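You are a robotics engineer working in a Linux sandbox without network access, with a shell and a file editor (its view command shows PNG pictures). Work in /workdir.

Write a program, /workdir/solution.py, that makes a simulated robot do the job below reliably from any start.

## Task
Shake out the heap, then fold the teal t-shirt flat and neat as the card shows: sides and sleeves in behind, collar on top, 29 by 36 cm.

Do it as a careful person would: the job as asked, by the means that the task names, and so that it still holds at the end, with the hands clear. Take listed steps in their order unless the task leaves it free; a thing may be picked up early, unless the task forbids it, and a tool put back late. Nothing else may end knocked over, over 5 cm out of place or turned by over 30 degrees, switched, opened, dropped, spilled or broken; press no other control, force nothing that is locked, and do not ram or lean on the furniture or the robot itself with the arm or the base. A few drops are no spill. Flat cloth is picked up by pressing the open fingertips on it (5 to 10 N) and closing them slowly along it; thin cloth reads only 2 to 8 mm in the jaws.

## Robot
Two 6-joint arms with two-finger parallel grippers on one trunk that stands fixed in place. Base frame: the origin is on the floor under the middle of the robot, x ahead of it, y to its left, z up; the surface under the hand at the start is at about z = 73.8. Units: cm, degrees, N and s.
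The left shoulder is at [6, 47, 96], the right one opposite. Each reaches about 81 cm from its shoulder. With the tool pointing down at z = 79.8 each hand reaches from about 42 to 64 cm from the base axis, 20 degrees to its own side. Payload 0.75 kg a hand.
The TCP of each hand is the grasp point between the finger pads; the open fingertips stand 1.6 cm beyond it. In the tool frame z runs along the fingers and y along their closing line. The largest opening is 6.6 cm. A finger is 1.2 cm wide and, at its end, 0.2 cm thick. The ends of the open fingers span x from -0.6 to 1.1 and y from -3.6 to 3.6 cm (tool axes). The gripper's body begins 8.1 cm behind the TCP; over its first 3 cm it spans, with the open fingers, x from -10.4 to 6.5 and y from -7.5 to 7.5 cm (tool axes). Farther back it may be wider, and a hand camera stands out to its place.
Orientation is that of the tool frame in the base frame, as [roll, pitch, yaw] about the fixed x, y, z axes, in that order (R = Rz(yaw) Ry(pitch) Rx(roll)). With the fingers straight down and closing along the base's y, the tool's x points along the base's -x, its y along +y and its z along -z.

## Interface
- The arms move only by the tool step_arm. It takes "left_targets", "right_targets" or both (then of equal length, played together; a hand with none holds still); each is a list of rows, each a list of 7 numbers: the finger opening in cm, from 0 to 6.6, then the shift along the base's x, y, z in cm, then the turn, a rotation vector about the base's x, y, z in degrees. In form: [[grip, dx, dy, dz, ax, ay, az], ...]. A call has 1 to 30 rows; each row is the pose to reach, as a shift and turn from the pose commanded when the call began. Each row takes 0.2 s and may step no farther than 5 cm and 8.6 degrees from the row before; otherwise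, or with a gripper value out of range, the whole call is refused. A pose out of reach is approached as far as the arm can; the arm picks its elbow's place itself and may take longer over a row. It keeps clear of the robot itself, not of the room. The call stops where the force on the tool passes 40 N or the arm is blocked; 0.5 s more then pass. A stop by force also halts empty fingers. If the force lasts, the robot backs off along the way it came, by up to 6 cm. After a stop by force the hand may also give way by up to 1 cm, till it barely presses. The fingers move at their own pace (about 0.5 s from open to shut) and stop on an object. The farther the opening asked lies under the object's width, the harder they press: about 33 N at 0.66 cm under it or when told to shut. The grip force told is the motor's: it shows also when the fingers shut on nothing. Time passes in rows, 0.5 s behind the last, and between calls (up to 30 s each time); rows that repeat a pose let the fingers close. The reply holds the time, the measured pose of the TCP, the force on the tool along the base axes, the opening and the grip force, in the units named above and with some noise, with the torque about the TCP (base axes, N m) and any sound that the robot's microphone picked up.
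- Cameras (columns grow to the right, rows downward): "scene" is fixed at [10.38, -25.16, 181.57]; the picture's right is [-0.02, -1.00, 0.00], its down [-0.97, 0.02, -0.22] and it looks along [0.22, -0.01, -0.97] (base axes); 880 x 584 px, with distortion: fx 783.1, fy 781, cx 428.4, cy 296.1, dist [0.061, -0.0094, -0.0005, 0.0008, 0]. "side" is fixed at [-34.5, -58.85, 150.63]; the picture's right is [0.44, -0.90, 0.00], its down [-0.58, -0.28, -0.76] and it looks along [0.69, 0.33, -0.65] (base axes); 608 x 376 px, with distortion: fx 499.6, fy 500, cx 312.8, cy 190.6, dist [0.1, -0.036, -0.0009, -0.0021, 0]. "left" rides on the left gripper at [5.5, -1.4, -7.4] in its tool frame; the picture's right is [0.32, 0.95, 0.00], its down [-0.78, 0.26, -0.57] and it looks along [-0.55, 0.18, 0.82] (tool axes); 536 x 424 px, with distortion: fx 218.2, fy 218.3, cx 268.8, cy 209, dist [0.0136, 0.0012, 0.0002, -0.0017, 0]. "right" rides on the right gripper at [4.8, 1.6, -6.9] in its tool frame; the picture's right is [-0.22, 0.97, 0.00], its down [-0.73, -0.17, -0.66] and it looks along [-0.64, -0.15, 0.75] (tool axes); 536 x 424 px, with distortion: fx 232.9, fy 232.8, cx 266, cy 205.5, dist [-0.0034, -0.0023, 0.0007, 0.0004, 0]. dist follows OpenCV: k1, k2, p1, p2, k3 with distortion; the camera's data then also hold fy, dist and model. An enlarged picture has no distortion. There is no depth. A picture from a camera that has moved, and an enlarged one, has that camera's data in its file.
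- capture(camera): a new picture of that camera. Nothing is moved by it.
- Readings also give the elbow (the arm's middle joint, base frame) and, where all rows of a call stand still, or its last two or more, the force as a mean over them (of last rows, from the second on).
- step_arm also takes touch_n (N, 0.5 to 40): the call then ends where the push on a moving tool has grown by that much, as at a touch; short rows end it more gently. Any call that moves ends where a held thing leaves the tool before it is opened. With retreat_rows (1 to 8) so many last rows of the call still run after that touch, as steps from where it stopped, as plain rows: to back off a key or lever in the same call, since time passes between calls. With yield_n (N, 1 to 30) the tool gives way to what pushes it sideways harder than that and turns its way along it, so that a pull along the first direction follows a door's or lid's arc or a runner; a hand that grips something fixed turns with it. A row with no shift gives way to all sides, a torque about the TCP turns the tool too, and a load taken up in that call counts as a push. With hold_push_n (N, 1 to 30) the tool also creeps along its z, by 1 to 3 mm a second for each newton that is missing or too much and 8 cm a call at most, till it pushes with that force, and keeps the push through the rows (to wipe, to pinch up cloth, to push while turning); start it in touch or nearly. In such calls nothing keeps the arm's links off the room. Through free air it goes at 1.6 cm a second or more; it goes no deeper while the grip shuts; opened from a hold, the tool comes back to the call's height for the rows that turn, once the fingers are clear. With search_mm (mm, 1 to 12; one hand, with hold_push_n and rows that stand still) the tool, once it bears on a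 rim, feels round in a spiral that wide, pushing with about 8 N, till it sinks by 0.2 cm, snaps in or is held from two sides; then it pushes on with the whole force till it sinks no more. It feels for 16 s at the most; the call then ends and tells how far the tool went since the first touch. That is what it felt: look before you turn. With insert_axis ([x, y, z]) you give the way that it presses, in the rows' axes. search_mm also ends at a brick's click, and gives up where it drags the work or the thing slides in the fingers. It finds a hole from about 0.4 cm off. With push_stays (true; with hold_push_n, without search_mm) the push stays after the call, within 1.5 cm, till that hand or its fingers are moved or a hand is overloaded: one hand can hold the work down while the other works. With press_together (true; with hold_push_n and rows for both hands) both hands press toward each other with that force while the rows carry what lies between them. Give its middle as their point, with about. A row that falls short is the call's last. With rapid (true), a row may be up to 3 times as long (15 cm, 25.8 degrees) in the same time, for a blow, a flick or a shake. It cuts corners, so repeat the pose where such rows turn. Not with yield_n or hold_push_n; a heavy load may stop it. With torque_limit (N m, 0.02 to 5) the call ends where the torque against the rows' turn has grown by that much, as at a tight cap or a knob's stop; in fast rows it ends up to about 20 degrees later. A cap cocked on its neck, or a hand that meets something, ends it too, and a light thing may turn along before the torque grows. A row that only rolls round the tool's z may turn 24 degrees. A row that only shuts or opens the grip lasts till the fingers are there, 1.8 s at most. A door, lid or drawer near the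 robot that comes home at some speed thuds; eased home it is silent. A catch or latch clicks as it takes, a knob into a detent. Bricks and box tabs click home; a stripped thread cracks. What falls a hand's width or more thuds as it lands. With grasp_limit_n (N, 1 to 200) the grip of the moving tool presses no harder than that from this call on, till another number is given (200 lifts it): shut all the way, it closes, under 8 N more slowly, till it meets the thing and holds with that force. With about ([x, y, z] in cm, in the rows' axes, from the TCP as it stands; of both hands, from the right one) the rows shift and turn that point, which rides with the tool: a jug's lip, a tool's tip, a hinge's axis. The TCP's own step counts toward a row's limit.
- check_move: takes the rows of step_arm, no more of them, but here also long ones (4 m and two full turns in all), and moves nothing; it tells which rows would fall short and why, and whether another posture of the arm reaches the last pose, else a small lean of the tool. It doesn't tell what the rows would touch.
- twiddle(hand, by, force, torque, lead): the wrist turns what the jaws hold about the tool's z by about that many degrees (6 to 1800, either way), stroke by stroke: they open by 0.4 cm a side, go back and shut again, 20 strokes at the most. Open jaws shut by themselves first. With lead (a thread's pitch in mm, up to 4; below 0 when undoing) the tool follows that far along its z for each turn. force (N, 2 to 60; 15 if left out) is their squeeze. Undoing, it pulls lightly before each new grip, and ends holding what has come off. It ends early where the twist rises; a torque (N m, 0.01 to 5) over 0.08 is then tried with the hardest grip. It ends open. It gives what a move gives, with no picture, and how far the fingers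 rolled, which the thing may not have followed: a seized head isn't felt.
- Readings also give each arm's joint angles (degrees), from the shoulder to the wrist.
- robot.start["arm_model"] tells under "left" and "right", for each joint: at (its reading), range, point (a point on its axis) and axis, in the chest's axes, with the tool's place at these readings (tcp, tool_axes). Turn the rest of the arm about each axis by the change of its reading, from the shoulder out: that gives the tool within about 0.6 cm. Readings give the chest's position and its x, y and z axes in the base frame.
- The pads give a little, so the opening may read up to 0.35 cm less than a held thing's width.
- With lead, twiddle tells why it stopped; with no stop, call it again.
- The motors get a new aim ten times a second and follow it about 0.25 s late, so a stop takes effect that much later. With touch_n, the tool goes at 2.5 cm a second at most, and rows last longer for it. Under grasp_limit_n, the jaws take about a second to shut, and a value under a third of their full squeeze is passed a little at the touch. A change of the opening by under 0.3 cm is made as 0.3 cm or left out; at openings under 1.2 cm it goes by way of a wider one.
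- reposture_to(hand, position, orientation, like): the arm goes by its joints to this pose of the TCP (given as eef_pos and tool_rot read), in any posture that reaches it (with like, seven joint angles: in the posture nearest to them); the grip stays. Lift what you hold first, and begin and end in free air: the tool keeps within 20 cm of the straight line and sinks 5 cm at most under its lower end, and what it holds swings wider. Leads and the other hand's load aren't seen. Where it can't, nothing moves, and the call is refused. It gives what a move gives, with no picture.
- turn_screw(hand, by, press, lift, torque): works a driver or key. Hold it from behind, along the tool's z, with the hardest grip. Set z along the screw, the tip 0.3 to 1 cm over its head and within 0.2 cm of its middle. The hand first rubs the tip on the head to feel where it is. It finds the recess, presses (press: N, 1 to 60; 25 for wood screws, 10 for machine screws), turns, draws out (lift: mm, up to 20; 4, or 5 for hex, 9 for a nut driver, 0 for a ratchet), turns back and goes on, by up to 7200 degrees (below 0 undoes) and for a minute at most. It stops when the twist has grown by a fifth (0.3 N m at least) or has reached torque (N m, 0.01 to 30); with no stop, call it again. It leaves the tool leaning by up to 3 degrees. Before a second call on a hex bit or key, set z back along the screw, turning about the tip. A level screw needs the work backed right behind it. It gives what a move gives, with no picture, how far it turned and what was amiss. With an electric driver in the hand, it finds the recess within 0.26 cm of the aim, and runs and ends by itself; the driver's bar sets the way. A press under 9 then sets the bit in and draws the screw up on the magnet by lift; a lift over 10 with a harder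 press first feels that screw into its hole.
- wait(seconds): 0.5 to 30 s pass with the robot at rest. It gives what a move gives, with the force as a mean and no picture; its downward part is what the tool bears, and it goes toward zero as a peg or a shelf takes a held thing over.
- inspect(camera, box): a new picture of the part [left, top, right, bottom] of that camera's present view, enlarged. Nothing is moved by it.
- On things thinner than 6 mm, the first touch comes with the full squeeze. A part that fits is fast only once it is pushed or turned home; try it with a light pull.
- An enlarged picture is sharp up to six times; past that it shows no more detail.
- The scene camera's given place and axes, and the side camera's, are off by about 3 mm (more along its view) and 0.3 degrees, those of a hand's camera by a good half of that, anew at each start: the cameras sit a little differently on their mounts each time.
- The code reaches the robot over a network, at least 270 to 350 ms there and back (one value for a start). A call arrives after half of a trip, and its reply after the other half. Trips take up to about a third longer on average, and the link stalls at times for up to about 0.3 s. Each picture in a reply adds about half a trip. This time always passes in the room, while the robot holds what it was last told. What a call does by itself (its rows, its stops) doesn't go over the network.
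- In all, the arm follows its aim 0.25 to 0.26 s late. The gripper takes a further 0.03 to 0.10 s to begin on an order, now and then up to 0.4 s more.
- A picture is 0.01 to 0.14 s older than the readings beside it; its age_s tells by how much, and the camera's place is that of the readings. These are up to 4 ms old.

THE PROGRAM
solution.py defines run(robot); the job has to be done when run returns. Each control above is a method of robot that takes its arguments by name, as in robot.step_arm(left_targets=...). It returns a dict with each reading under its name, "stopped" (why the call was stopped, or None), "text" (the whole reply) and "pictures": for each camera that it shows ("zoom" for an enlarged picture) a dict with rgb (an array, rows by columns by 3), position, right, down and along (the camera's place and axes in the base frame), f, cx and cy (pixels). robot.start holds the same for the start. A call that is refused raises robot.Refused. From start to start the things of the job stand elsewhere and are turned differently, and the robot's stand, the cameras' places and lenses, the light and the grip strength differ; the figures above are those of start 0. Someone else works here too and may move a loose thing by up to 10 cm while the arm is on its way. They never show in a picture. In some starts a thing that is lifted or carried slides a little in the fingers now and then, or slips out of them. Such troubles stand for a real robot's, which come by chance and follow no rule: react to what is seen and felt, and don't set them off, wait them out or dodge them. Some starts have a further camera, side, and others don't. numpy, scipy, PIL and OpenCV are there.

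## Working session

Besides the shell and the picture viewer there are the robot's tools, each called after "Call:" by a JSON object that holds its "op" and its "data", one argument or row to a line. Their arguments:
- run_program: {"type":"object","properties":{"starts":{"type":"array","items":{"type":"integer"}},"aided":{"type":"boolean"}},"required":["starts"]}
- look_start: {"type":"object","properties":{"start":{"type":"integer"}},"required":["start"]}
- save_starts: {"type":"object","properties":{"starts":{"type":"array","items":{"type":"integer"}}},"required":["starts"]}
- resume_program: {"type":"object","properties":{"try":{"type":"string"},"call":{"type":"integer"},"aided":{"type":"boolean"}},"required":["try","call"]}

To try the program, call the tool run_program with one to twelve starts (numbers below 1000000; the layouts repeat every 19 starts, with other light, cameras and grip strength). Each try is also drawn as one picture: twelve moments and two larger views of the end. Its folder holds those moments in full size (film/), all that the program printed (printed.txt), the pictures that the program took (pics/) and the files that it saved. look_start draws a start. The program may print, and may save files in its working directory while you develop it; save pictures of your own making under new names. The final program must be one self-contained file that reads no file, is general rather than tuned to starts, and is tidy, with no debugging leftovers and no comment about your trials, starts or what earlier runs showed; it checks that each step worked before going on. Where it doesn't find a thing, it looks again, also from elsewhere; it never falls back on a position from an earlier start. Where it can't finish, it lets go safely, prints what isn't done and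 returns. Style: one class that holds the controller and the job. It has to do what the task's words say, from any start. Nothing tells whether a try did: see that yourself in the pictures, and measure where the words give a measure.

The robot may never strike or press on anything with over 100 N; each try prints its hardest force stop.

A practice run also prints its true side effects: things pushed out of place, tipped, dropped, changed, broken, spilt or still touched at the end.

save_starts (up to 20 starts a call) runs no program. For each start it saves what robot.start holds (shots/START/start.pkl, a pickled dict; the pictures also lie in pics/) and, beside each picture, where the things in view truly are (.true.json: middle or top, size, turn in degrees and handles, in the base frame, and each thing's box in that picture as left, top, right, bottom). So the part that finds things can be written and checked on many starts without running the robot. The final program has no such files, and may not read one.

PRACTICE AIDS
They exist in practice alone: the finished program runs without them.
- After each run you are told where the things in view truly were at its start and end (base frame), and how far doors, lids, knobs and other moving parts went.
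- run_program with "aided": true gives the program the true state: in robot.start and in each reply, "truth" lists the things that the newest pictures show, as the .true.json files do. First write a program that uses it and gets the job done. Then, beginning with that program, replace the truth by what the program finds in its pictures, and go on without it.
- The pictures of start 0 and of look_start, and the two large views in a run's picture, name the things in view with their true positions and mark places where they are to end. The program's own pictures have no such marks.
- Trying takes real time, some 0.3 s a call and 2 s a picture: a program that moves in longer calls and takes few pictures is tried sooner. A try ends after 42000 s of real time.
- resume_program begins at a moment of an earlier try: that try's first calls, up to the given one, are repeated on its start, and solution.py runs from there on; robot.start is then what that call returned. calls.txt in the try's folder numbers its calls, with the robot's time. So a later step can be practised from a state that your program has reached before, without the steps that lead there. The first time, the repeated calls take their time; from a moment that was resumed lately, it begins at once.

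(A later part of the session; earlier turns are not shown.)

View /workdir/view/a.png

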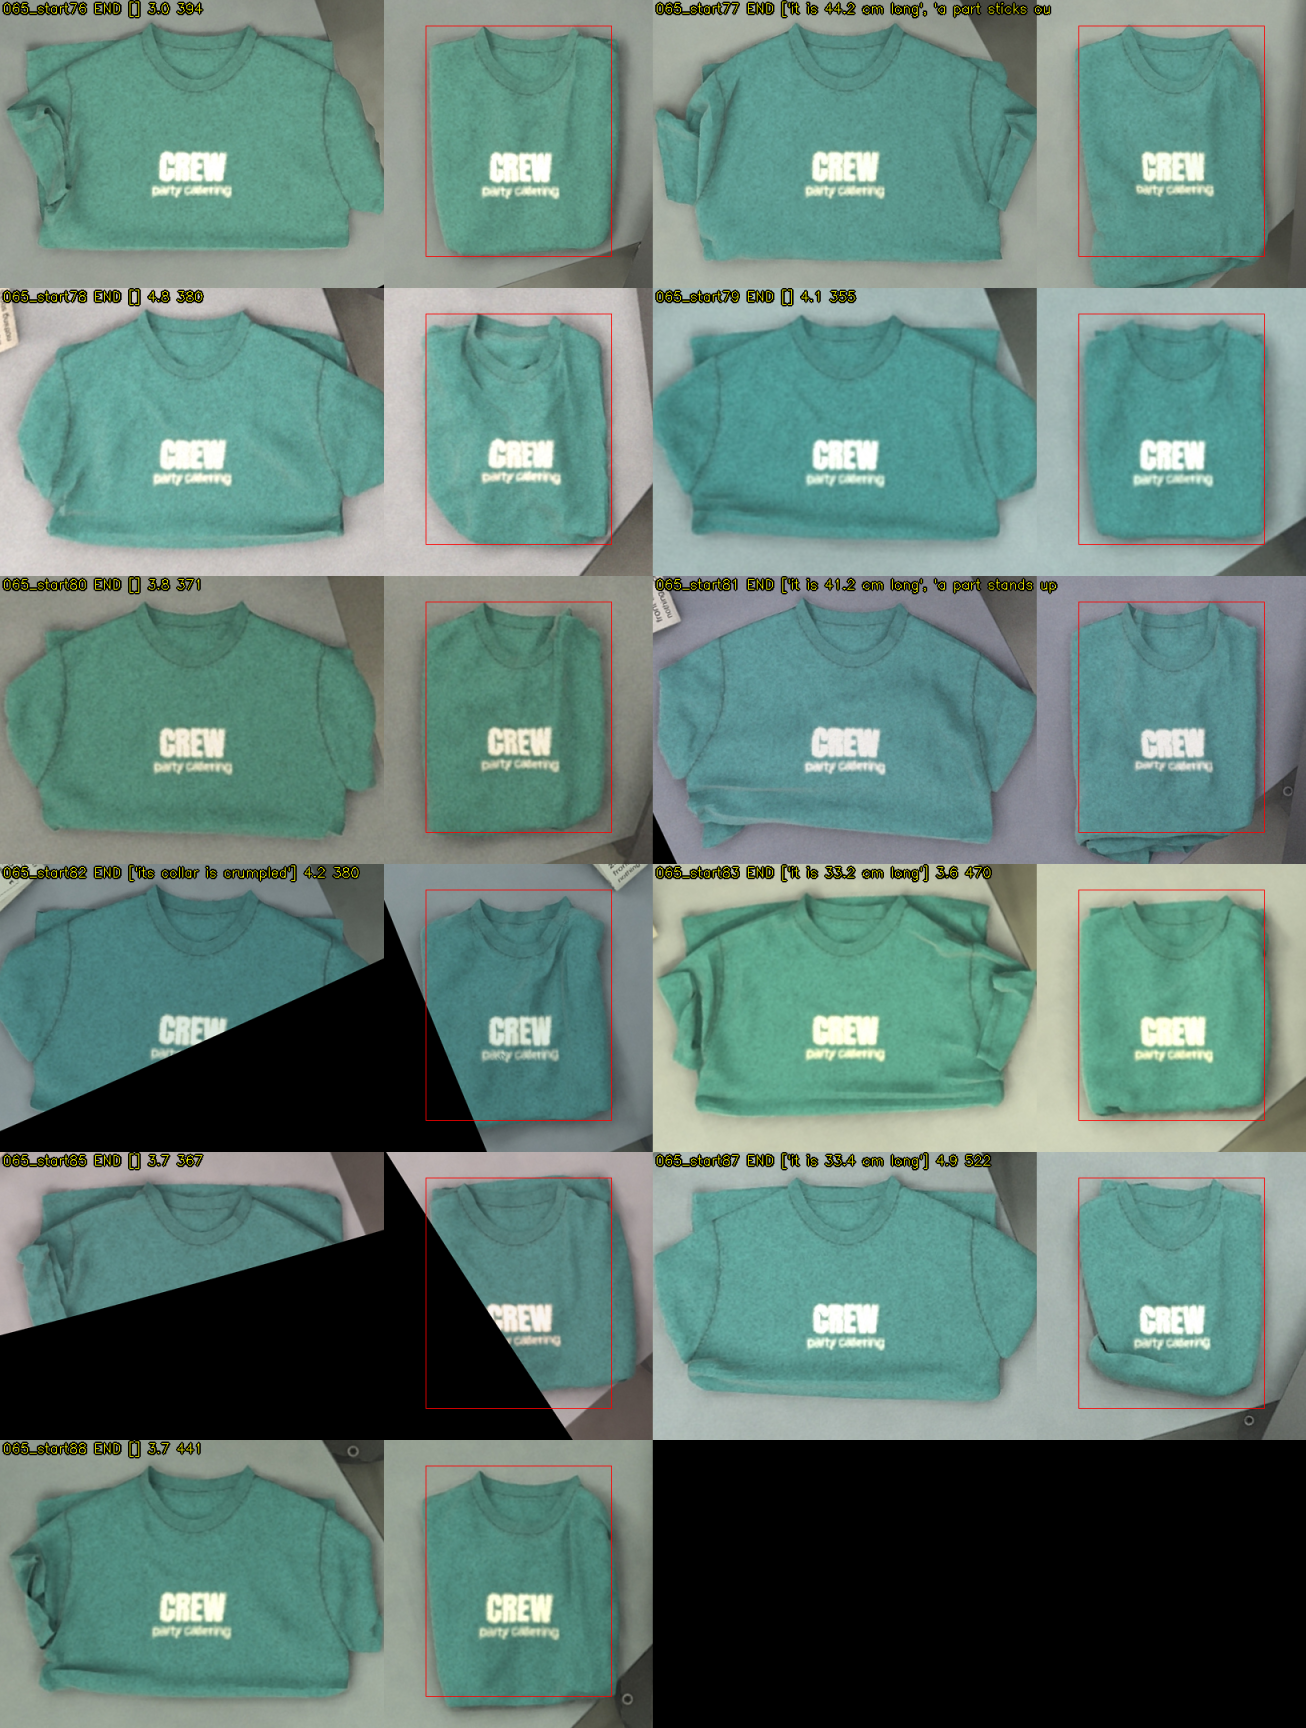

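```bash
cd /workdir; ls; wc -l src/*; cat src/a_head.py src/b_motion.py
```

```text
build.py
dev
geo.py
lg.sh
mont.py
pics
runs
sheet.py
shots
show.sh
solution.py
src
src_028
src_033
src_038
src_044
src_056
src_057
src_061
src_064
st.sh
start0
topv.py
view
  189 src/a_head.py
  290 src/b_motion.py
  283 src/c_vision.py
  221 src/d_unfold.py
  148 src/devwrap.py
  163 src/e_fold.py
   26 src/z_tail.py
 1320 total
"""Shakes out a heaped t-shirt and folds it to 29 by 36 cm, front and collar on top.

Lengths are in cm, angles in degrees, places in the robot's base frame.
"""
import contextlib
import itertools
import re

import cv2
import numpy as np
from scipy import ndimage, optimize
from scipy.spatial.transform import Rotation

HANDS = ("left", "right")
OTHER = {"left": "right", "right": "left"}
SIDE = {"left": 1, "right": -1}
OPEN = 6.6
FINGERTIP = 1.6
UPPER_ARM, HAND_LENGTH = 30.3, 20.0
TABLE_REACH = 71.0
TABLE_WIDTH, PLATE_FRONT = 70.0, 18.0
MIDDLE = np.array([45.0, -7.0])
UP = np.array([0.0, 0.0, 1.0])
FINGERS_DOWN = Rotation.from_euler("xyz", [180, 0, 180], degrees=True)

WIDTH, LENGTH, TOLERANCE, STICKS_OUT, STANDS_UP = 29.0, 36.0, 2.5, 1.5, 1.9
HEM_WIDTH, SHIRT_LENGTH, SLEEVE_SPAN, SLEEVES_TO_HEM, COLLAR_HANG = 47.5, 68.5, 69.0, 55.0, 39.0
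COLLAR_DEPTH, COLLAR_TIPS, PRINT_TO_SHOULDER, PRINT_TO_HEM = 9.0, 0.8, 17.8, 47.1
PRINT_TO_CREASE, HELD_LINE, HALF_WIDTH, BALANCE, LEAD, FLARE = 16.3, 10.8, 14.0, 1.2, 9.5, 24
FRONTS = np.array([27.6, 24.1])

LAST_START = 1200.0

CARD_WIDTH, CARD_DEPTH, CARD_HEIGHT = 36.0, 10.5, 19.6

# The table is mapped from above: rows run toward the robot, columns to its right.
MAP_CORNER, MAP_SCALE, MAP_SHAPE = np.array([105.0, 60.0]), 4, (400, 520)
GRID = MAP_CORNER - np.moveaxis(np.indices(MAP_SHAPE), 0, -1) / MAP_SCALE


class Setback(Exception):
    """A step did not work; the job has to go back to an earlier one."""


def norm(v):
    return np.linalg.norm(v, axis=-1)


def unit(v):
    return np.asarray(v, float) / max(norm(v), 1e-9)


def heading(v):
    return float(np.degrees(np.arctan2(v[1], v[0])))


def along(angle):
    return np.stack([np.cos(np.radians(angle)), np.sin(np.radians(angle))], -1)


def frame(angle):
    """The rows are the directions ahead and to the left."""
    return along(np.array([angle, angle + 90.0]))


def wrap(angle, period=360.0):
    return (angle + period / 2) % period - period / 2


def at_height(xy, z):
    xy = np.asarray(xy, float)[..., :2]
    return np.concatenate([xy, np.zeros_like(xy[..., :1]) + np.asarray(z)[..., None]], -1)


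def attitude(azimuth, tilt=0.0, spin=0.0):
    """Fingers leaning by tilt toward azimuth, and spun about their own axis."""
    return Rotation.from_euler("ZYZ", [azimuth, -tilt, spin], degrees=True) * FINGERS_DOWN


def disc(radius):
    size = 2 * round(radius * MAP_SCALE) + 1
    return cv2.getStructuringElement(cv2.MORPH_ELLIPSE, (size, size))


def largest(mask):
    count, labels, stats, _ = cv2.connectedComponentsWithStats(mask.astype(np.uint8))
    return labels == 1 + np.argmax(stats[1:, 4]) if count > 1 else np.zeros(mask.shape, bool)


def sample(image, pixels):
    """An image's values at (column, row) places."""
    pixels = np.asarray(pixels, float)
    values = ndimage.map_coordinates(image, pixels.reshape(-1, 2).T[::-1], np.float32, order=1, mode="nearest")
    return values.reshape(pixels.shape[:-1]).astype(float)


def lookup(table_map, xy):
    return sample(table_map, ((MAP_CORNER - xy) * MAP_SCALE)[..., ::-1])


def project(camera, points):
    """Pixels of points in a picture, and whether they fall inside it."""
    offset = points - camera["position"]
    depth = offset @ camera["along"]
    x, y = (np.clip(offset @ camera[axis] / np.maximum(depth, 1e-3), -1.7, 1.7) for axis in ("right", "down"))
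    r2 = x * x + y * y
    k1, k2, p1, p2, k3 = np.zeros(5) if camera.get("dist") is None else camera["dist"]
    radial = 1 + r2 * (k1 + r2 * (k2 + r2 * k3))
    column = camera["cx"] + camera["f"] * (x * radial + 2 * p1 * x * y + p2 * (r2 + 2 * x * x))
    row = camera["cy"] + (camera.get("fy") or camera["f"]) * (y * radial + p1 * (r2 + 2 * y * y) + 2 * p2 * x * y)
    rows, columns = camera["rgb"].shape[:2]
    inside = (depth > 1) & (1 + 3 * k1 * r2 + 5 * k2 * r2 ** 2 > 0.2)
    inside &= (column > 1) & (column < columns - 2) & (row > 1) & (row < rows - 2)
    return np.stack([column, row], -1), inside


def tints(rgb):
    """How red and how blue each pixel is against its green."""
    logs = np.log(cv2.GaussianBlur(rgb.astype(np.float32), (0, 0), 0.8) + 4)
    return logs[..., 0] - logs[..., 1], logs[..., 2] - logs[..., 1]


def weave(camera, points):
    """The fine grain of the cloth that a picture shows on a millimetre grid of points."""
    pixels = project(camera, points)[0].astype(np.float32)
    light = np.log(cv2.remap(camera["rgb"][..., 1], pixels, None, cv2.INTER_CUBIC) + np.float32(4))
    grain = cv2.GaussianBlur(light, (0, 0), 1) - cv2.GaussianBlur(light, (0, 0), 3.5)
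    grain *= cv2.erode(cv2.remap(camera["cloth"], pixels, None, cv2.INTER_NEAREST), np.ones((11, 11)))
    return grain / np.sqrt(cv2.GaussianBlur(grain * grain, (0, 0), 5) + 1e-6)


def turned_to_match(camera, fixed, points, cloth):
    """The camera, turned so that it agrees with a fixed one about the cloth that lies near a grid of points."""
    patches, searched = np.pad(weave(fixed, points), 15), np.pad(weave(camera, points), 85)
    matches = []
    for row, column in 15 * np.argwhere(cloth[::15, ::15]):
        _, likeness, _, best = cv2.minMaxLoc(cv2.matchTemplate(
            searched[row:row + 171, column:column + 171], patches[row:row + 31, column:column + 31], cv2.TM_CCORR_NORMED))
        if likeness > 0.5:
            matches.append((points[row, column], points[row, column] + at_height(best[::-1], 70) / 10 - 7))
    if len(matches) < 10:
        return camera
    places, found = np.swapaxes(matches, 0, 1)
    first, second = places - fixed["position"], found - camera["position"]

    def misfit(change):
        rays, eye = Rotation.from_rotvec(change[:3]).apply(second), camera["position"] + change[3] * second.mean(0)
        miss = (eye + rays * (places - eye)[:, 2:] / rays[:, 2:] - places) @ [1, 1j, 0]
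        heights = miss / ((first / first[:, 2:] - rays / rays[:, 2:]) @ [1, 1j, 0])
        return np.append(heights.imag, 0.1 * heights.real)

    change = np.zeros(4)
    for scale in (1.2, 0.4, 0.1):
        change = optimize.least_squares(misfit, change, loss="cauchy", f_scale=scale, x_scale=0.02).x
    axes = {axis: Rotation.from_rotvec(change[:3]).apply(camera[axis]) for axis in ("right", "down", "along")}
    return camera | axes | {"position": camera["position"] + change[3] * second.mean(0)}


def card_likeness(camera):
    """Positive where a picture shows lettered cream paper, negative elsewhere."""
    warm = cv2.GaussianBlur(camera["red"] / 2 - camera["blue"], (0, 0), 1.5)
    light = np.log(camera["rgb"][..., 0] + np.float32(4))
    light -= np.median(light[(abs(warm) < 0.03) & (light > np.percentile(light, 35))])
    paper = cv2.morphologyEx(light, cv2.MORPH_CLOSE, np.ones((5, 5)))
    cream = (warm > 0.05) & (paper > -0.1)
    cream &= cv2.blur((cream & (paper - light > 0.15)).astype(np.float32), (31, 31)) > 0.04
    return cream - np.float32(0.35)


def shortfall(margin, wanted, weight=1.0):
    return weight * np.maximum(wanted - margin, 0) ** 2


class ShirtFolder:
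    def __init__(self, robot):
        self.robot = robot
        self.reading = robot.start
        self.shoulder = {hand: np.array([6.0, 47.0 * SIDE[hand], 96.0]) for hand in HANDS}
        self.aim, self.turn, self.grip = {}, {}, {hand: OPEN for hand in HANDS}
        self.adopt_pose(HANDS)
        self.twist = dict.fromkeys(HANDS, 0.0)
        self.table, self.touches, self.offsets = 73.8, [], []
        self.grey = {}
        self.camera_skew = {hand: np.zeros(3) for hand in HANDS}
        self.viewpoints = itertools.cycle((0, 8, -8))
        self.edges = self.card = None
        self.on_table = self.off_card = self.in_view = self.access = None
        self.shirt = self.known = self.lettering = None

    # ---------------------------------------------------------------- moving the arms

    def call(self, control, **arguments):
        reply = getattr(self.robot, control)(**arguments)
        if "left_eef_pos" in reply:
            self.reading = reply
        return reply

    def measured_pose(self, hand):
        return (np.array(self.reading[hand + "_eef_pos"], float),
                Rotation.from_euler("xyz", self.reading[hand + "_tool_rot"], degrees=True))

    def adopt_pose(self, hands):
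        for hand in hands:
            self.aim[hand], self.turn[hand] = self.measured_pose(hand)

    def azimuth(self, hand, place):
        return heading(np.asarray(place)[:2] - self.shoulder[hand][:2])

    def facing(self, hand, place, turn):
        """The way that a hand would face if its fingers were brought upright."""
        azimuth = self.azimuth(hand, place)
        fingers = turn.apply(UP)
        tilt = np.degrees(np.arctan2(fingers[:2] @ along(azimuth), -fingers[2]))
        closing = (attitude(azimuth, tilt).inv() * turn).apply([0, 1.0, 0])
        return azimuth + np.degrees(np.arctan2(closing[0], closing[1]))

    def posture(self, hand, place, fingers):
        """The angles at shoulder, elbow and wrist that put the TCP at a place, for each direction of the fingers."""
        wrist = place - HAND_LENGTH * fingers - self.shoulder[hand]
        out = np.maximum(norm(wrist[..., :2]), 1e-6)
        bend = np.arccos(np.minimum(norm(wrist) / (2 * UPPER_ARM), 1))
        slope = np.arctan2(out, wrist[..., 2])
        forearm, under = (at_height(wrist[..., :2] * (np.sin(angle) / out)[..., None], np.cos(angle))
                          for angle in (slope + bend, slope + bend + np.pi / 2))
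        wrist_bend = np.arccos(np.clip((forearm * fingers).sum(-1), -1, 1)) * np.sign((under * fingers).sum(-1))
        return np.degrees([slope - bend, 2 * bend, wrist_bend])

    def reaches(self, hand, place, fingers):
        shoulder, elbow, wrist = self.posture(hand, place, fingers)
        return (shoulder < 79) & (elbow > 26) & (wrist > 17) & (wrist < 120)

    def rows_needed(self, hand, start, end, rapid):
        """How many rows a step between two poses takes. An outstretched arm is slow to lift."""
        longest, widest = (14, 20) if rapid else (4.5, 8)
        shift, out = end[0] - start[0], norm((end[0] - self.shoulder[hand])[:2])
        before, after = (self.posture(hand, pose[0], pose[1].apply(UP))[0] for pose in (start, end))
        return 1 + int(max(norm(shift) / longest, np.degrees((end[1] * start[1].inv()).magnitude()) / widest,
                           abs(shift[2]) / np.interp(out, [50, 60], [14, 5]), (before - after) / np.interp(out, [54, 60, 68], [30, 10, 5])))

    def tilts(self, hand, place, toward=None):
        """The tilts of the fingers with which a place is reached."""
        tilts = np.arange(0, np.clip(43 + 4 * (place[2] - self.table - 3), 43, 134))
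        way = along(self.azimuth(hand, place) if toward is None else toward)
        fingers = at_height(np.sin(np.radians(tilts))[:, None] * way, -np.cos(np.radians(tilts)))
        tilts = tilts[self.reaches(hand, place, fingers)]
        return tilts[tilts - np.arange(len(tilts)) == tilts[0]] if len(tilts) else tilts

    def track(self, hand, legs, counts):
        """One hand's rows along the legs. Where a leg names no rotation, the fingers hang as upright as they can."""
        places, facings = [self.aim[hand]], [self.facing(hand, self.aim[hand], self.turn[hand])]
        grips, fixed = [self.grip[hand]], {0: self.turn[hand]}
        for leg, count in zip(legs, counts):
            place, turn, grip = (*leg.get(hand, (places[-1], fixed.get(len(places) - 1))), None, None)[:3]
            if isinstance(turn, Rotation):
                fixed[len(places) - 1 + count], turn = turn, self.facing(hand, place, turn)
            places += list(np.linspace(places[-1], place, count + 1)[1:])
            facings += list(np.linspace(facings[-1], facings[-1] if turn is None else turn, count + 1)[1:])
            grip = grips[-1] if grip is None else grip
            grips += list(np.linspace(grips[-1] if min(grip, grips[-1]) > 0 else grip, grip, count + 1)[1:])
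        spans = []
        for row in range(len(places)):
            place = places[row]
            for _ in range(60):
                tilts = self.tilts(hand, place)
                if len(tilts):
                    break
                place = place + 0.5 * unit((self.shoulder[hand] - place) * [1, 1, place[2] > self.shoulder[hand][2]])
            spans.append(tilts[[0, -1]] if len(tilts) else (0, 0))
            if row not in fixed:
                places[row] = place
        least, most = np.transpose(spans)
        rows = np.arange(len(places))
        tilts = np.minimum((least - 6.0 * abs(rows[:, None] - rows)).max(1), most)
        azimuths = [self.azimuth(hand, place) for place in places]
        turns = [attitude(azimuth, tilt, facing - azimuth) for azimuth, tilt, facing in zip(azimuths, tilts, facings)]
        track, first = [], 0
        for count in counts:
            last = first + count
            start, end = (fixed.get(row, turns[row]) for row in (first, last))
            direct = first in fixed and last in fixed and (end * start.inv()).magnitude() < 0.5
            extra = [(start * turns[first].inv()).as_rotvec(), (end * turns[last].inv()).as_rotvec()]
            for row in range(first + 1, last + 1):
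                share = (row - first) / count
                if direct:
                    turn = Rotation.from_rotvec(share * (end * start.inv()).as_rotvec()) * start
                else:
                    turn = Rotation.from_rotvec(extra[0] + share * (extra[1] - extra[0])) * turns[row]
                track.append((places[row], turn, grips[row]))
            first = last
        return track

    def move(self, *legs, **options):
        """Moves through legs. A leg gives hands their (place, facing or rotation, grip), and may set
        the length of a row ("step") or the least number of rows ("rows")."""
        hands = [hand for hand in HANDS if any(hand in leg for leg in legs)]
        now = {hand: (self.aim[hand], self.facing(hand, self.aim[hand], self.turn[hand])) for hand in hands}
        counts = []
        for leg in legs:
            count = leg.get("rows", 1)
            for hand in set(hands) & set(leg):
                place, turn = (*leg[hand], None)[:2]
                facing = self.facing(hand, place, turn) if isinstance(turn, Rotation) else turn
                facing = now[hand][1] if facing is None else facing
                count = max(count, norm(place - now[hand][0]) / leg.get("step", 8), abs(facing - now[hand][1]) / 14)
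                now[hand] = place, facing
            counts.append(int(np.ceil(count)))
        tracks = {hand: self.track(hand, legs, counts) for hand in hands}
        options.setdefault("rapid", "hold_push_n" not in options)
        options.setdefault("grasp_limit_n", 200)
        rows, before = [], {hand: (self.aim[hand], self.turn[hand]) for hand in hands}
        for row in range(sum(counts)):
            after = {hand: tracks[hand][row] for hand in hands}
            shift = {hand: after[hand][0] - before[hand][0] for hand in hands}
            swing = {hand: (after[hand][1] * before[hand][1].inv()).as_rotvec() for hand in hands}
            parts = max(self.rows_needed(hand, before[hand], after[hand], options["rapid"]) for hand in hands)
            for share in np.arange(1, parts + 1) / parts:
                rows.append({hand: (before[hand][0] + share * shift[hand],
                                    Rotation.from_rotvec(share * swing[hand]) * before[hand][1],
                                    after[hand][2]) for hand in hands})
            before = after
        self.play(rows, options)

    def play(self, rows, options):
        """Sends rows to the robot, and goes on behind any row that falls short."""
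        while rows:
            part = rows[:30]
            targets = {hand + "_targets": [[float(np.clip(grip, 0, OPEN)), *map(float, place - self.aim[hand]),
                                            *map(float, (turn * self.turn[hand].inv()).as_rotvec(degrees=True))]
                                           for place, turn, grip in (row[hand] for row in part)] for hand in part[0]}
            reply = self.call("step_arm", **targets, **options)
            short = dict(re.findall(r"(left|right) hand out of reach, approached as far as the arm can: rows? (\d+)", reply["text"]))
            ended = re.findall(r"row (\d+)", reply["stopped"] or "") or list(short.values()) or [len(part)]
            done = int(np.clip(max(map(int, ended)), 1, len(part)))
            for hand, pose in part[done - 1].items():
                self.aim[hand], self.turn[hand], self.grip[hand] = pose
            astray = part[0] if reply["stopped"] else short
            self.adopt_pose(astray)
            if reply["stopped"] and "left the tool" not in reply["stopped"]:
                raise Setback(reply["stopped"])
            rows = rows[done:]
            if astray and rows:
                return self.move(*({**row, "step": 14} for row in rows[min(2, len(rows) - 1):]), **options)

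    def above(self, xy, height):
        return at_height(xy, self.table + height)

    def lookout(self, hand):
        """Where a hand is out of the way and its camera sees the table."""
        return self.above([48, 48 * SIDE[hand] - 4], 44), attitude(-80 * SIDE[hand], 22), OPEN

    def withdraw(self, hands=HANDS):
        inward = {hand: self.aim[hand] + 0.05 * (self.shoulder[hand] - self.aim[hand]) for hand in hands}
        return ({hand: (at_height(inward[hand], max(self.aim[hand][2], self.table + 28)),) for hand in hands},
                {**{hand: self.lookout(hand) for hand in hands}, "step": 10})

    def pair(self, centre, way, span, height, flare=0, **leg):
        """A leg with the hands span apart across the direction way, turned to that line as they took the cloth.
        With flare, the left hand turns the cloth's edge ahead of it outward."""
        for hand in HANDS:
            place = self.above(centre + SIDE[hand] * span / 2 * along(way + 90), height)
            azimuth = self.azimuth(hand, place)
            facing = way - 90 * SIDE[hand] + self.twist[hand] + flare * (hand == "left")
            leg[hand] = place, np.clip(facing, azimuth - 125, azimuth + 125)
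        return leg

    def sweep(self, origin, way, *stations, flare=0):
        """Legs for both hands through (ahead of origin, height, span, step) stations."""
        return [self.pair(origin + ahead * along(way), way, span, height, flare, step=step) for ahead, height, span, step in stations]

    def drape(self, start, way, span, length, height):
        """Legs that trail a hanging length of cloth onto the table from start on, till the hands are down at height.
        They run ahead of it, so that it is dragged a little and drawn out flat."""
        drops = np.linspace(0, length - height, 2 + int((length - height) / 6.2))
        stations = [(drop + LEAD * (1 - np.exp(-drop / 6)), length - drop, span, 4.5) for drop in drops]
        return [self.pair(start, way, span, length + 6, step=7), {"rows": 3}, *self.sweep(start, way, *stations)]

    # ---------------------------------------------------------------- holding cloth

    def fingertips_at(self, hand, xy, facing):
        """The pose with both fingertips on the table at xy, facing as nearly that way as reach allows."""
        azimuth = self.azimuth(hand, xy)
        for toward in np.linspace(facing, azimuth, 11):
            tilts = self.tilts(hand, self.above(xy + along(azimuth), 0.3), toward)
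            if len(tilts) > 8:
                break
        turn = attitude(toward, min(tilts[0] + min(tilts[0], 3), tilts[-1]) if len(tilts) else 42)
        return self.above(xy, 0) - FINGERTIP * turn.apply(UP), turn

    def seat(self, poses, openings, stop=1.2):
        """Sets open fingers down on the table, pressing lightly. On the way each hand's camera corrects its aim."""
        def hover(height, **leg):
            return {hand: (place + height * UP, turn, openings[hand]) for hand, (place, turn) in poses.items()} | leg

        far = max(norm((self.aim[hand] - poses[hand][0])[:2]) for hand in poses) > 8
        approach = [{hand: (place + 24 * UP, self.facing(hand, place, turn), openings[hand])
                     for hand, (place, turn) in poses.items()} | {"step": 10}, hover(stop + 7, step=6)] if far else []
        self.move(*approach, hover(stop + 3, step=3))
        poses = {hand: (place + at_height(self.offset_seen(hand, place[:2]), 0), turn) for hand, (place, turn) in poses.items()}
        self.move(hover(stop + 2), hover(stop, step=1))
        for _ in range(6):
            self.adopt_pose(poses)
            before = dict(self.aim)
            self.move({hand: (at_height(place, self.aim[hand][2]), turn) for hand, (place, turn) in poses.items()},
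                      {"rows": 7}, hold_push_n=5)
            self.adopt_pose(poses)
            if all(before[hand][2] - self.aim[hand][2] < (2.0 if self.reading[hand + "_force"][2] > 3.2 else 0.3) for hand in poses):
                break

    def pinch(self, spots, opening=4.0):
        """Pinches up flat cloth near its outline with one hand or both; spots gives each its (xy, facing)."""
        for attempt in range(3):
            self.seat({hand: self.fingertips_at(hand, *spot) for hand, spot in spots.items()},
                      dict.fromkeys(spots, opening + 0.7 * attempt), 1.2 if self.touches else 2.0)
            self.touches += [(self.aim[hand] + FINGERTIP * self.turn[hand].apply(UP))[2] - 0.15 for hand in spots]
            self.table = float(np.percentile(self.touches, 25))
            self.shut({hand: -0.3 * UP for hand in spots}, 6)
            empty = [hand for hand in spots if not self.holds(hand)]
            if len(empty) != 1 or attempt == 2:
                break
            xy, facing = spots[empty[0]]
            self.look_closely(empty[0], xy)
            spots = {empty[0]: (self.rim_spot(empty[0], xy), facing)}
        self.check_hold(spots)

    def take(self, spots):
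        """Pinches the shirt at a spot for each hand that is named, facing away from the shoulder."""
        arms = [np.linspace(self.shoulder[hand][:2], spots.get(hand, self.aim[hand][:2]), 30) for hand in HANDS]
        if norm(arms[0][:, None] - arms[1]).min() < 14 or any(lookup(self.access[hand], spots[hand]) < -2 for hand in spots):
            raise Setback("the shirt's corners lie out of reach")
        self.pinch({hand: (xy, self.azimuth(hand, xy)) for hand, xy in spots.items()})

    def shut(self, shifts, rows, **options):
        """Closes seated fingers slowly, while each hand goes on by its shift, and lifts them a little."""
        goals = {hand: self.aim[hand] + shift for hand, shift in shifts.items()}
        self.move({hand: (goals[hand], self.turn[hand], 1.5) for hand in goals} | {"rows": rows},
                  {hand: (goals[hand] - 0.1 * UP, self.turn[hand], 0) for hand in goals},
                  {hand: (goals[hand] + 0.3 * UP, self.turn[hand]) for hand in goals} | {"rows": 4}, rapid=False, **options)
        self.adopt_pose(goals)
        self.move({hand: (self.aim[hand] + 5 * UP, self.turn[hand]) for hand in goals} | {"step": 1.7})
        for gentle in (12, 17, 7):
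            slack = [hand for hand in goals if self.holds(hand) and self.reading[hand + "_grip_force"] < 18]
            for limit in (gentle, 200) if slack else ():
                self.move({hand: (self.aim[hand], self.turn[hand]) for hand in slack}, grasp_limit_n=limit)

    def holds(self, hand):
        return self.grip[hand] == 0 and self.reading[hand + "_gripper_width"] > 0.06

    def check_hold(self, hands=HANDS):
        for hand in hands:
            if not self.holds(hand):
                raise Setback(f"the {hand} hand has no cloth in it")

    def note_hold(self):
        """Notes how the hands are turned to the line between them, and tells its centre, way and span."""
        line = (self.aim["left"] - self.aim["right"])[:2]
        way = wrap(heading(line) - 90)
        for hand in HANDS:
            self.twist[hand] = self.facing(hand, self.aim[hand], self.turn[hand]) - way + 90 * SIDE[hand]
        return self.aim["right"][:2] + line / 2, way, norm(line)

    def tension(self):
        line = unit(self.aim["left"] - self.aim["right"])
        return (np.array(self.reading["right_force"]) - self.reading["left_force"]) @ line / 2

    def let_go(self, out=2.0, hands=HANDS, rise=3.0):
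        """Opens the hands, slips them off the cloth outward and takes them to their lookouts."""
        line = unit((self.aim["left"] - self.aim["right"]) * [1, 1, 0])
        self.move({hand: (self.aim[hand] + 0.3 * SIDE[hand] * line, self.turn[hand], 3.5) for hand in hands} | {"rows": 3},
                  {hand: (self.aim[hand] + out * SIDE[hand] * line + rise * UP,) for hand in hands} | {"step": 2},
                  *self.withdraw(hands))

    def put_down(self):
        """Brings whatever is held back to the middle of the table, and the hands to their lookouts."""
        for hand in sorted(HANDS, key=self.holds):
            if self.holds(hand) and not self.holds(OTHER[hand]):
                self.move({hand: (at_height(self.aim[hand], max(self.aim[hand][2], self.table + 50)),)},
                          {hand: (self.above(MIDDLE, 70), self.azimuth(hand, MIDDLE))}, {hand: (self.above(MIDDLE, 9),), "step": 6})
            if self.grip[hand] < OPEN or norm(self.aim[hand] - self.lookout(hand)[0]) > 3:
                self.let_go(0, [hand])
```

```bash
cd /workdir; cat src/e_fold.py src/z_tail.py
```

```text
    # ---------------------------------------------------------------- folding

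    def look_at_front(self, way, height=0.6):
        """The middles of the collar and of the print's top edge, the direction from one to the other, and whether the collar is smooth."""
        self.find_shirt(height)
        found = self.find_print(way)
        if not found:
            raise Setback("the print is not on top")
        collar, smooth = self.find_collar(*found)
        return collar, found[0], heading(found[0] - collar), smooth

    def fold_across(self, spots):
        """Takes the open shirt by its sides and lays it down with the hem's half behind. Tells the direction from collar to crease."""
        self.pinch(spots, 4.6)
        centre, way, rest = self.note_hold()
        rest = max(rest, HEM_WIDTH - 6.5)
        span = rest + 4
        self.move(*self.sweep(centre, way, (-2, 14, rest + 1, 4), (-8, 46, span, 6), (-8, 40, span, 8), (-8, 47, span, 8)))
        self.check_hold()

        def cost(place):
            shoulder = place(-32.5, WIDTH / 2)
            return (sum(shortfall(lookup(self.access[hand], place(0, SIDE[hand] * 22)), 1, 2) for hand in HANDS)
                    + shortfall(lookup(self.on_table, shoulder), 6, 2) + shortfall(shoulder[..., 0], 29, 2)
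                    + shortfall(-norm(shoulder - self.shoulder["right"][:2]), -60)
                    + sum(shortfall(lookup(self.off_card, place(*spot)), 3, 1.5) for spot in (
                        (-41, -8), (-41, -16), (-41, -24), (-33, -18), (-33, -26), (-24, -30), (-16, -30))))

        crease, way = self.best_place((62, 0, 24), cost)
        self.move(*self.drape(crease - 45 * along(way), way, span, LENGTH + 1.5, 4.5),
                  *self.sweep(crease, way, (-2, 3.5, span - 1, 2), (0, 2.6, rest + 0.5, 1.5)))
        self.check_hold()
        self.let_go()
        return way

    def scoop(self, way):
        """Takes all layers along the line of the left fold: at the shoulder, where they lie open, and at the crease."""
        _, origin, way, _ = self.look_at_front(way)
        middle, ahead = origin + HELD_LINE * along(way + 90), along(way)
        to_shoulder, to_crease = (self.reach_of_cloth(middle, way + turn) for turn in (180, 0))
        if not 30.5 < to_shoulder + to_crease < 36.5:
            raise Setback("the fold across is not where it should be")
        outer_tip = self.above(middle - (to_shoulder + 0.9) * ahead, 0)
        for roll in range(0, 40, 3):
            turn = Rotation.from_rotvec(at_height(roll * ahead, 0), degrees=True) * attitude(way, 4, -90)
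            if self.reaches("right", outer_tip + at_height([6, 2] @ frame(way), 2), turn.apply(UP)):
                break
        self.seat({"left": self.fingertips_at("left", middle + (to_crease - 1.7) * ahead, way - 90),
                   "right": (outer_tip - turn.apply([0, -OPEN / 2 - 0.2, FINGERTIP]), turn)}, {"left": 4.5, "right": OPEN})
        # The right hand ploughs in till it has both shoulder and hem; the left one's shift evens out the two halves between them.
        deeper = np.clip(to_shoulder - min(PRINT_TO_HEM - 2 * to_crease, PRINT_TO_SHOULDER) - 1.7, 0, 4.5)
        self.shut({"left": self.turn["left"].apply([0, 0.35 * deeper - BALANCE, 0]) - 0.4 * UP,
                   "right": at_height((3.1 + deeper) * ahead, -0.7)}, 8, hold_push_n=4)

    def lay_sides(self, edge, way, span, fronts):
        """Trails the far side onto the table, then turns the front back over it; the held side slips in under it.
        Fronts says how much cloth is to lie on top ahead of each hand."""
        def leg(station, step, flare):
            return {hand: self.sweep(edge, way, (*station(front), step), flare=flare)[0][hand]
                    for hand, front in zip(HANDS, fronts)} | {"step": step}

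        self.move(*self.sweep(edge, way, *[(-9, height, span, 7) for height in (55, 51, 57)], flare=FLARE), {"rows": 2},
                  *self.sweep(edge, way, (-9, 51, span, 4), (3, 45.5, span, 4), (16, 37, span, 4), flare=FLARE),
                  leg(lambda front: (50 - front, front + 3, span), 3, FLARE))
        self.move(leg(lambda front: (52.5 - 1.5 * front, 14, span), 3.5, FLARE / 2),
                  leg(lambda front: (49.4 - 2 * front, 3, span - 1), 2.5, 0))
        self.check_hold()

    def excess_ahead(self):
        """By how much the front is too wide ahead of each hand, as far as it is seen.
        What the near edge misses is shared between the width and the collar's place."""
        self.survey(["scene"], 1.5)
        way, steps = heading(self.aim["left"] - self.aim["right"]), np.arange(7, 22, 0.1)
        found = self.find_print(way)
        if not found:
            return np.zeros(2)
        bare = np.array([lookup(self.known & ~self.shirt, found[0] + down * along(way) + steps[:, None] * along(way + turn)) > 0.5
                         for down, turn in ((8, -90), (-10, -90), (0, 90))])
        excess = (steps[bare.argmax(1)] - HALF_WIDTH) * bare.any(1)
        return (excess[:2] + 0.4 * excess[2]) * bare.any(1)[:2]

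    def fold_sides(self):
        """Folds both sides in behind, again if the width comes out wrong. Tells the direction from collar to crease."""
        centre, way, rest = self.note_hold()
        span = rest + 3.5
        self.move(*self.sweep(centre, way, (0, 12, rest + 1, 3), (0, 35, span, 6), flare=FLARE))
        self.check_hold()

        def cost(place):
            return (sum(shortfall(lookup(self.access[hand], place(ahead, SIDE[hand] * 14)), margin)
                        for hand in HANDS for ahead, margin in ((0, 5), (25, 0)))
                    + shortfall(lookup(self.off_card, place(10, -22)), 6) + shortfall(lookup(self.on_table, place(-7, 18)), 1.5)
                    - sum(2 * lookup(self.in_view, place(ahead, 15)) for ahead in range(18, 27)))

        edge, way = self.best_place((35, -9, -4), cost)
        fronts = FRONTS
        for allowed in (1.1, 1.5, np.inf):
            self.lay_sides(edge, way, span, fronts)
            excess = self.excess_ahead()
            if max(abs(excess)) < allowed:
                break
            fronts = np.clip(fronts - 0.85 * excess, FRONTS - 3, FRONTS + 3)
            self.move(*self.sweep(edge, way, (8, 25, span, 6)))
        self.let_go(6.0, rise=1.0)
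        return way + 90

    def pat(self, places, heights):
        """Presses the highest of these places down with the fingertips."""
        poses = {hand: [] for hand in HANDS}
        for _ in range(5):
            if heights.max() > 0.5 * STANDS_UP:
                xy = places[heights.argmax()]
                hand = max(HANDS, key=lambda hand: lookup(self.access[hand], xy))
                poses[hand].append(self.fingertips_at(hand, xy, self.azimuth(hand, xy)))
                heights = heights * (norm(places - xy) > 2.8)
        for hand in HANDS:
            legs = [{hand: (place + 22 * UP, self.facing(hand, place, turn), 3.5)} for place, turn in poses[hand][:1]]
            for place, turn in poses[hand]:
                legs += [{hand: (place + 9 * UP, turn), "step": 4}, {hand: (place + 0.2 * UP, turn), "step": 1.7}, {"rows": 3},
                         {hand: (place + 10 * UP, turn), "step": 3}, {"rows": 2}]
            self.move(*legs, *self.withdraw([hand]))

    def flatten(self):
        """Pats the folded shirt till it is flat, and tells how far any part still stands up."""
        for allowed in (0.65, 0.8, 0.9, np.inf):
            self.find_shirt(1.3)
            relief = self.relief()
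            standing_up = relief and np.percentile(relief[1], 99.7)
            if not relief or standing_up < allowed * STANDS_UP:
                break
            self.pat(*relief)
        self.move({"left": self.lookout("left")})
        return standing_up

    def measure(self, collar, way):
        """How far the folded shirt's four sides lie from the collar, each in the main and at its farthest."""
        points = GRID[self.shirt] - collar
        way = min(way + np.arange(-12, 12, 0.5), key=lambda trial: np.ptp(points @ frame(trial).T, axis=0).prod())
        sides = []
        for turn in (0, 180, 90, -90):
            outward, aside = frame(way + turn) @ points.T
            strips = np.round(aside - aside.min()).astype(int)
            sides.append(np.percentile(ndimage.maximum(outward, strips, np.unique(strips)), [75, 100]))
        return sides

    def faults(self, way, standing_up):
        """What is amiss with the folded shirt, by the measures on the card."""
        collar, _, way, smooth = self.look_at_front(way, 1.3)
        crease, top, left, right = self.measure(collar, way)
        top[0] = min(top[0] + COLLAR_TIPS, top[1])
        width = max(left + right, key=lambda size: abs(size - WIDTH))
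        length = max(crease + top, key=lambda size: abs(size - LENGTH))
        off_middle, sticking_out = abs(left - right)[0] / 2, np.diff([crease, top, left, right]).max()
        if standing_up is None:
            print("The shirt's flatness could not be measured.")
        checks = ((abs(width - WIDTH) > TOLERANCE - 0.1, f"it is {width:.1f} cm wide"),
                  (abs(length - LENGTH) > TOLERANCE - 0.1, f"it is {length:.1f} cm long"),
                  (off_middle > TOLERANCE - 0.1, f"its collar is {off_middle:.1f} cm off the middle"),
                  (not smooth, "its collar is crumpled"),
                  (sticking_out > STICKS_OUT, f"a part sticks out by {sticking_out:.1f} cm"),
                  ((standing_up or 0) > STANDS_UP, "a part stands up"))
        return [fault for amiss, fault in checks if amiss]

    def work(self):
        """Shakes out and folds the shirt, and begins anew as long as a step fails or the result misses the card's measures."""
        while True:
            try:
                if self.access is None:
                    self.find_room()
                self.hold_hem(self.hold_far_ends(self.take_heap()))
                self.scoop(self.fold_across(self.lay_open()))
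                faults = self.faults(self.fold_sides(), self.flatten())
                if not faults:
                    print("The shirt is folded as the card shows.")
                    return
                trouble = "the shirt is folded, but " + " and ".join(faults)
            except (Setback, self.robot.Refused) as setback:
                trouble = f"the shirt is not folded: {setback}"
            if self.reading["clock"] > LAST_START:
                break
            print(f"Beginning anew, as {trouble}.")
        for _ in range(3):
            with contextlib.suppress(Setback, self.robot.Refused):
                self.put_down()
        print(f"Not done: {trouble}.")


def run(robot):
    ShirtFolder(robot).work()
```

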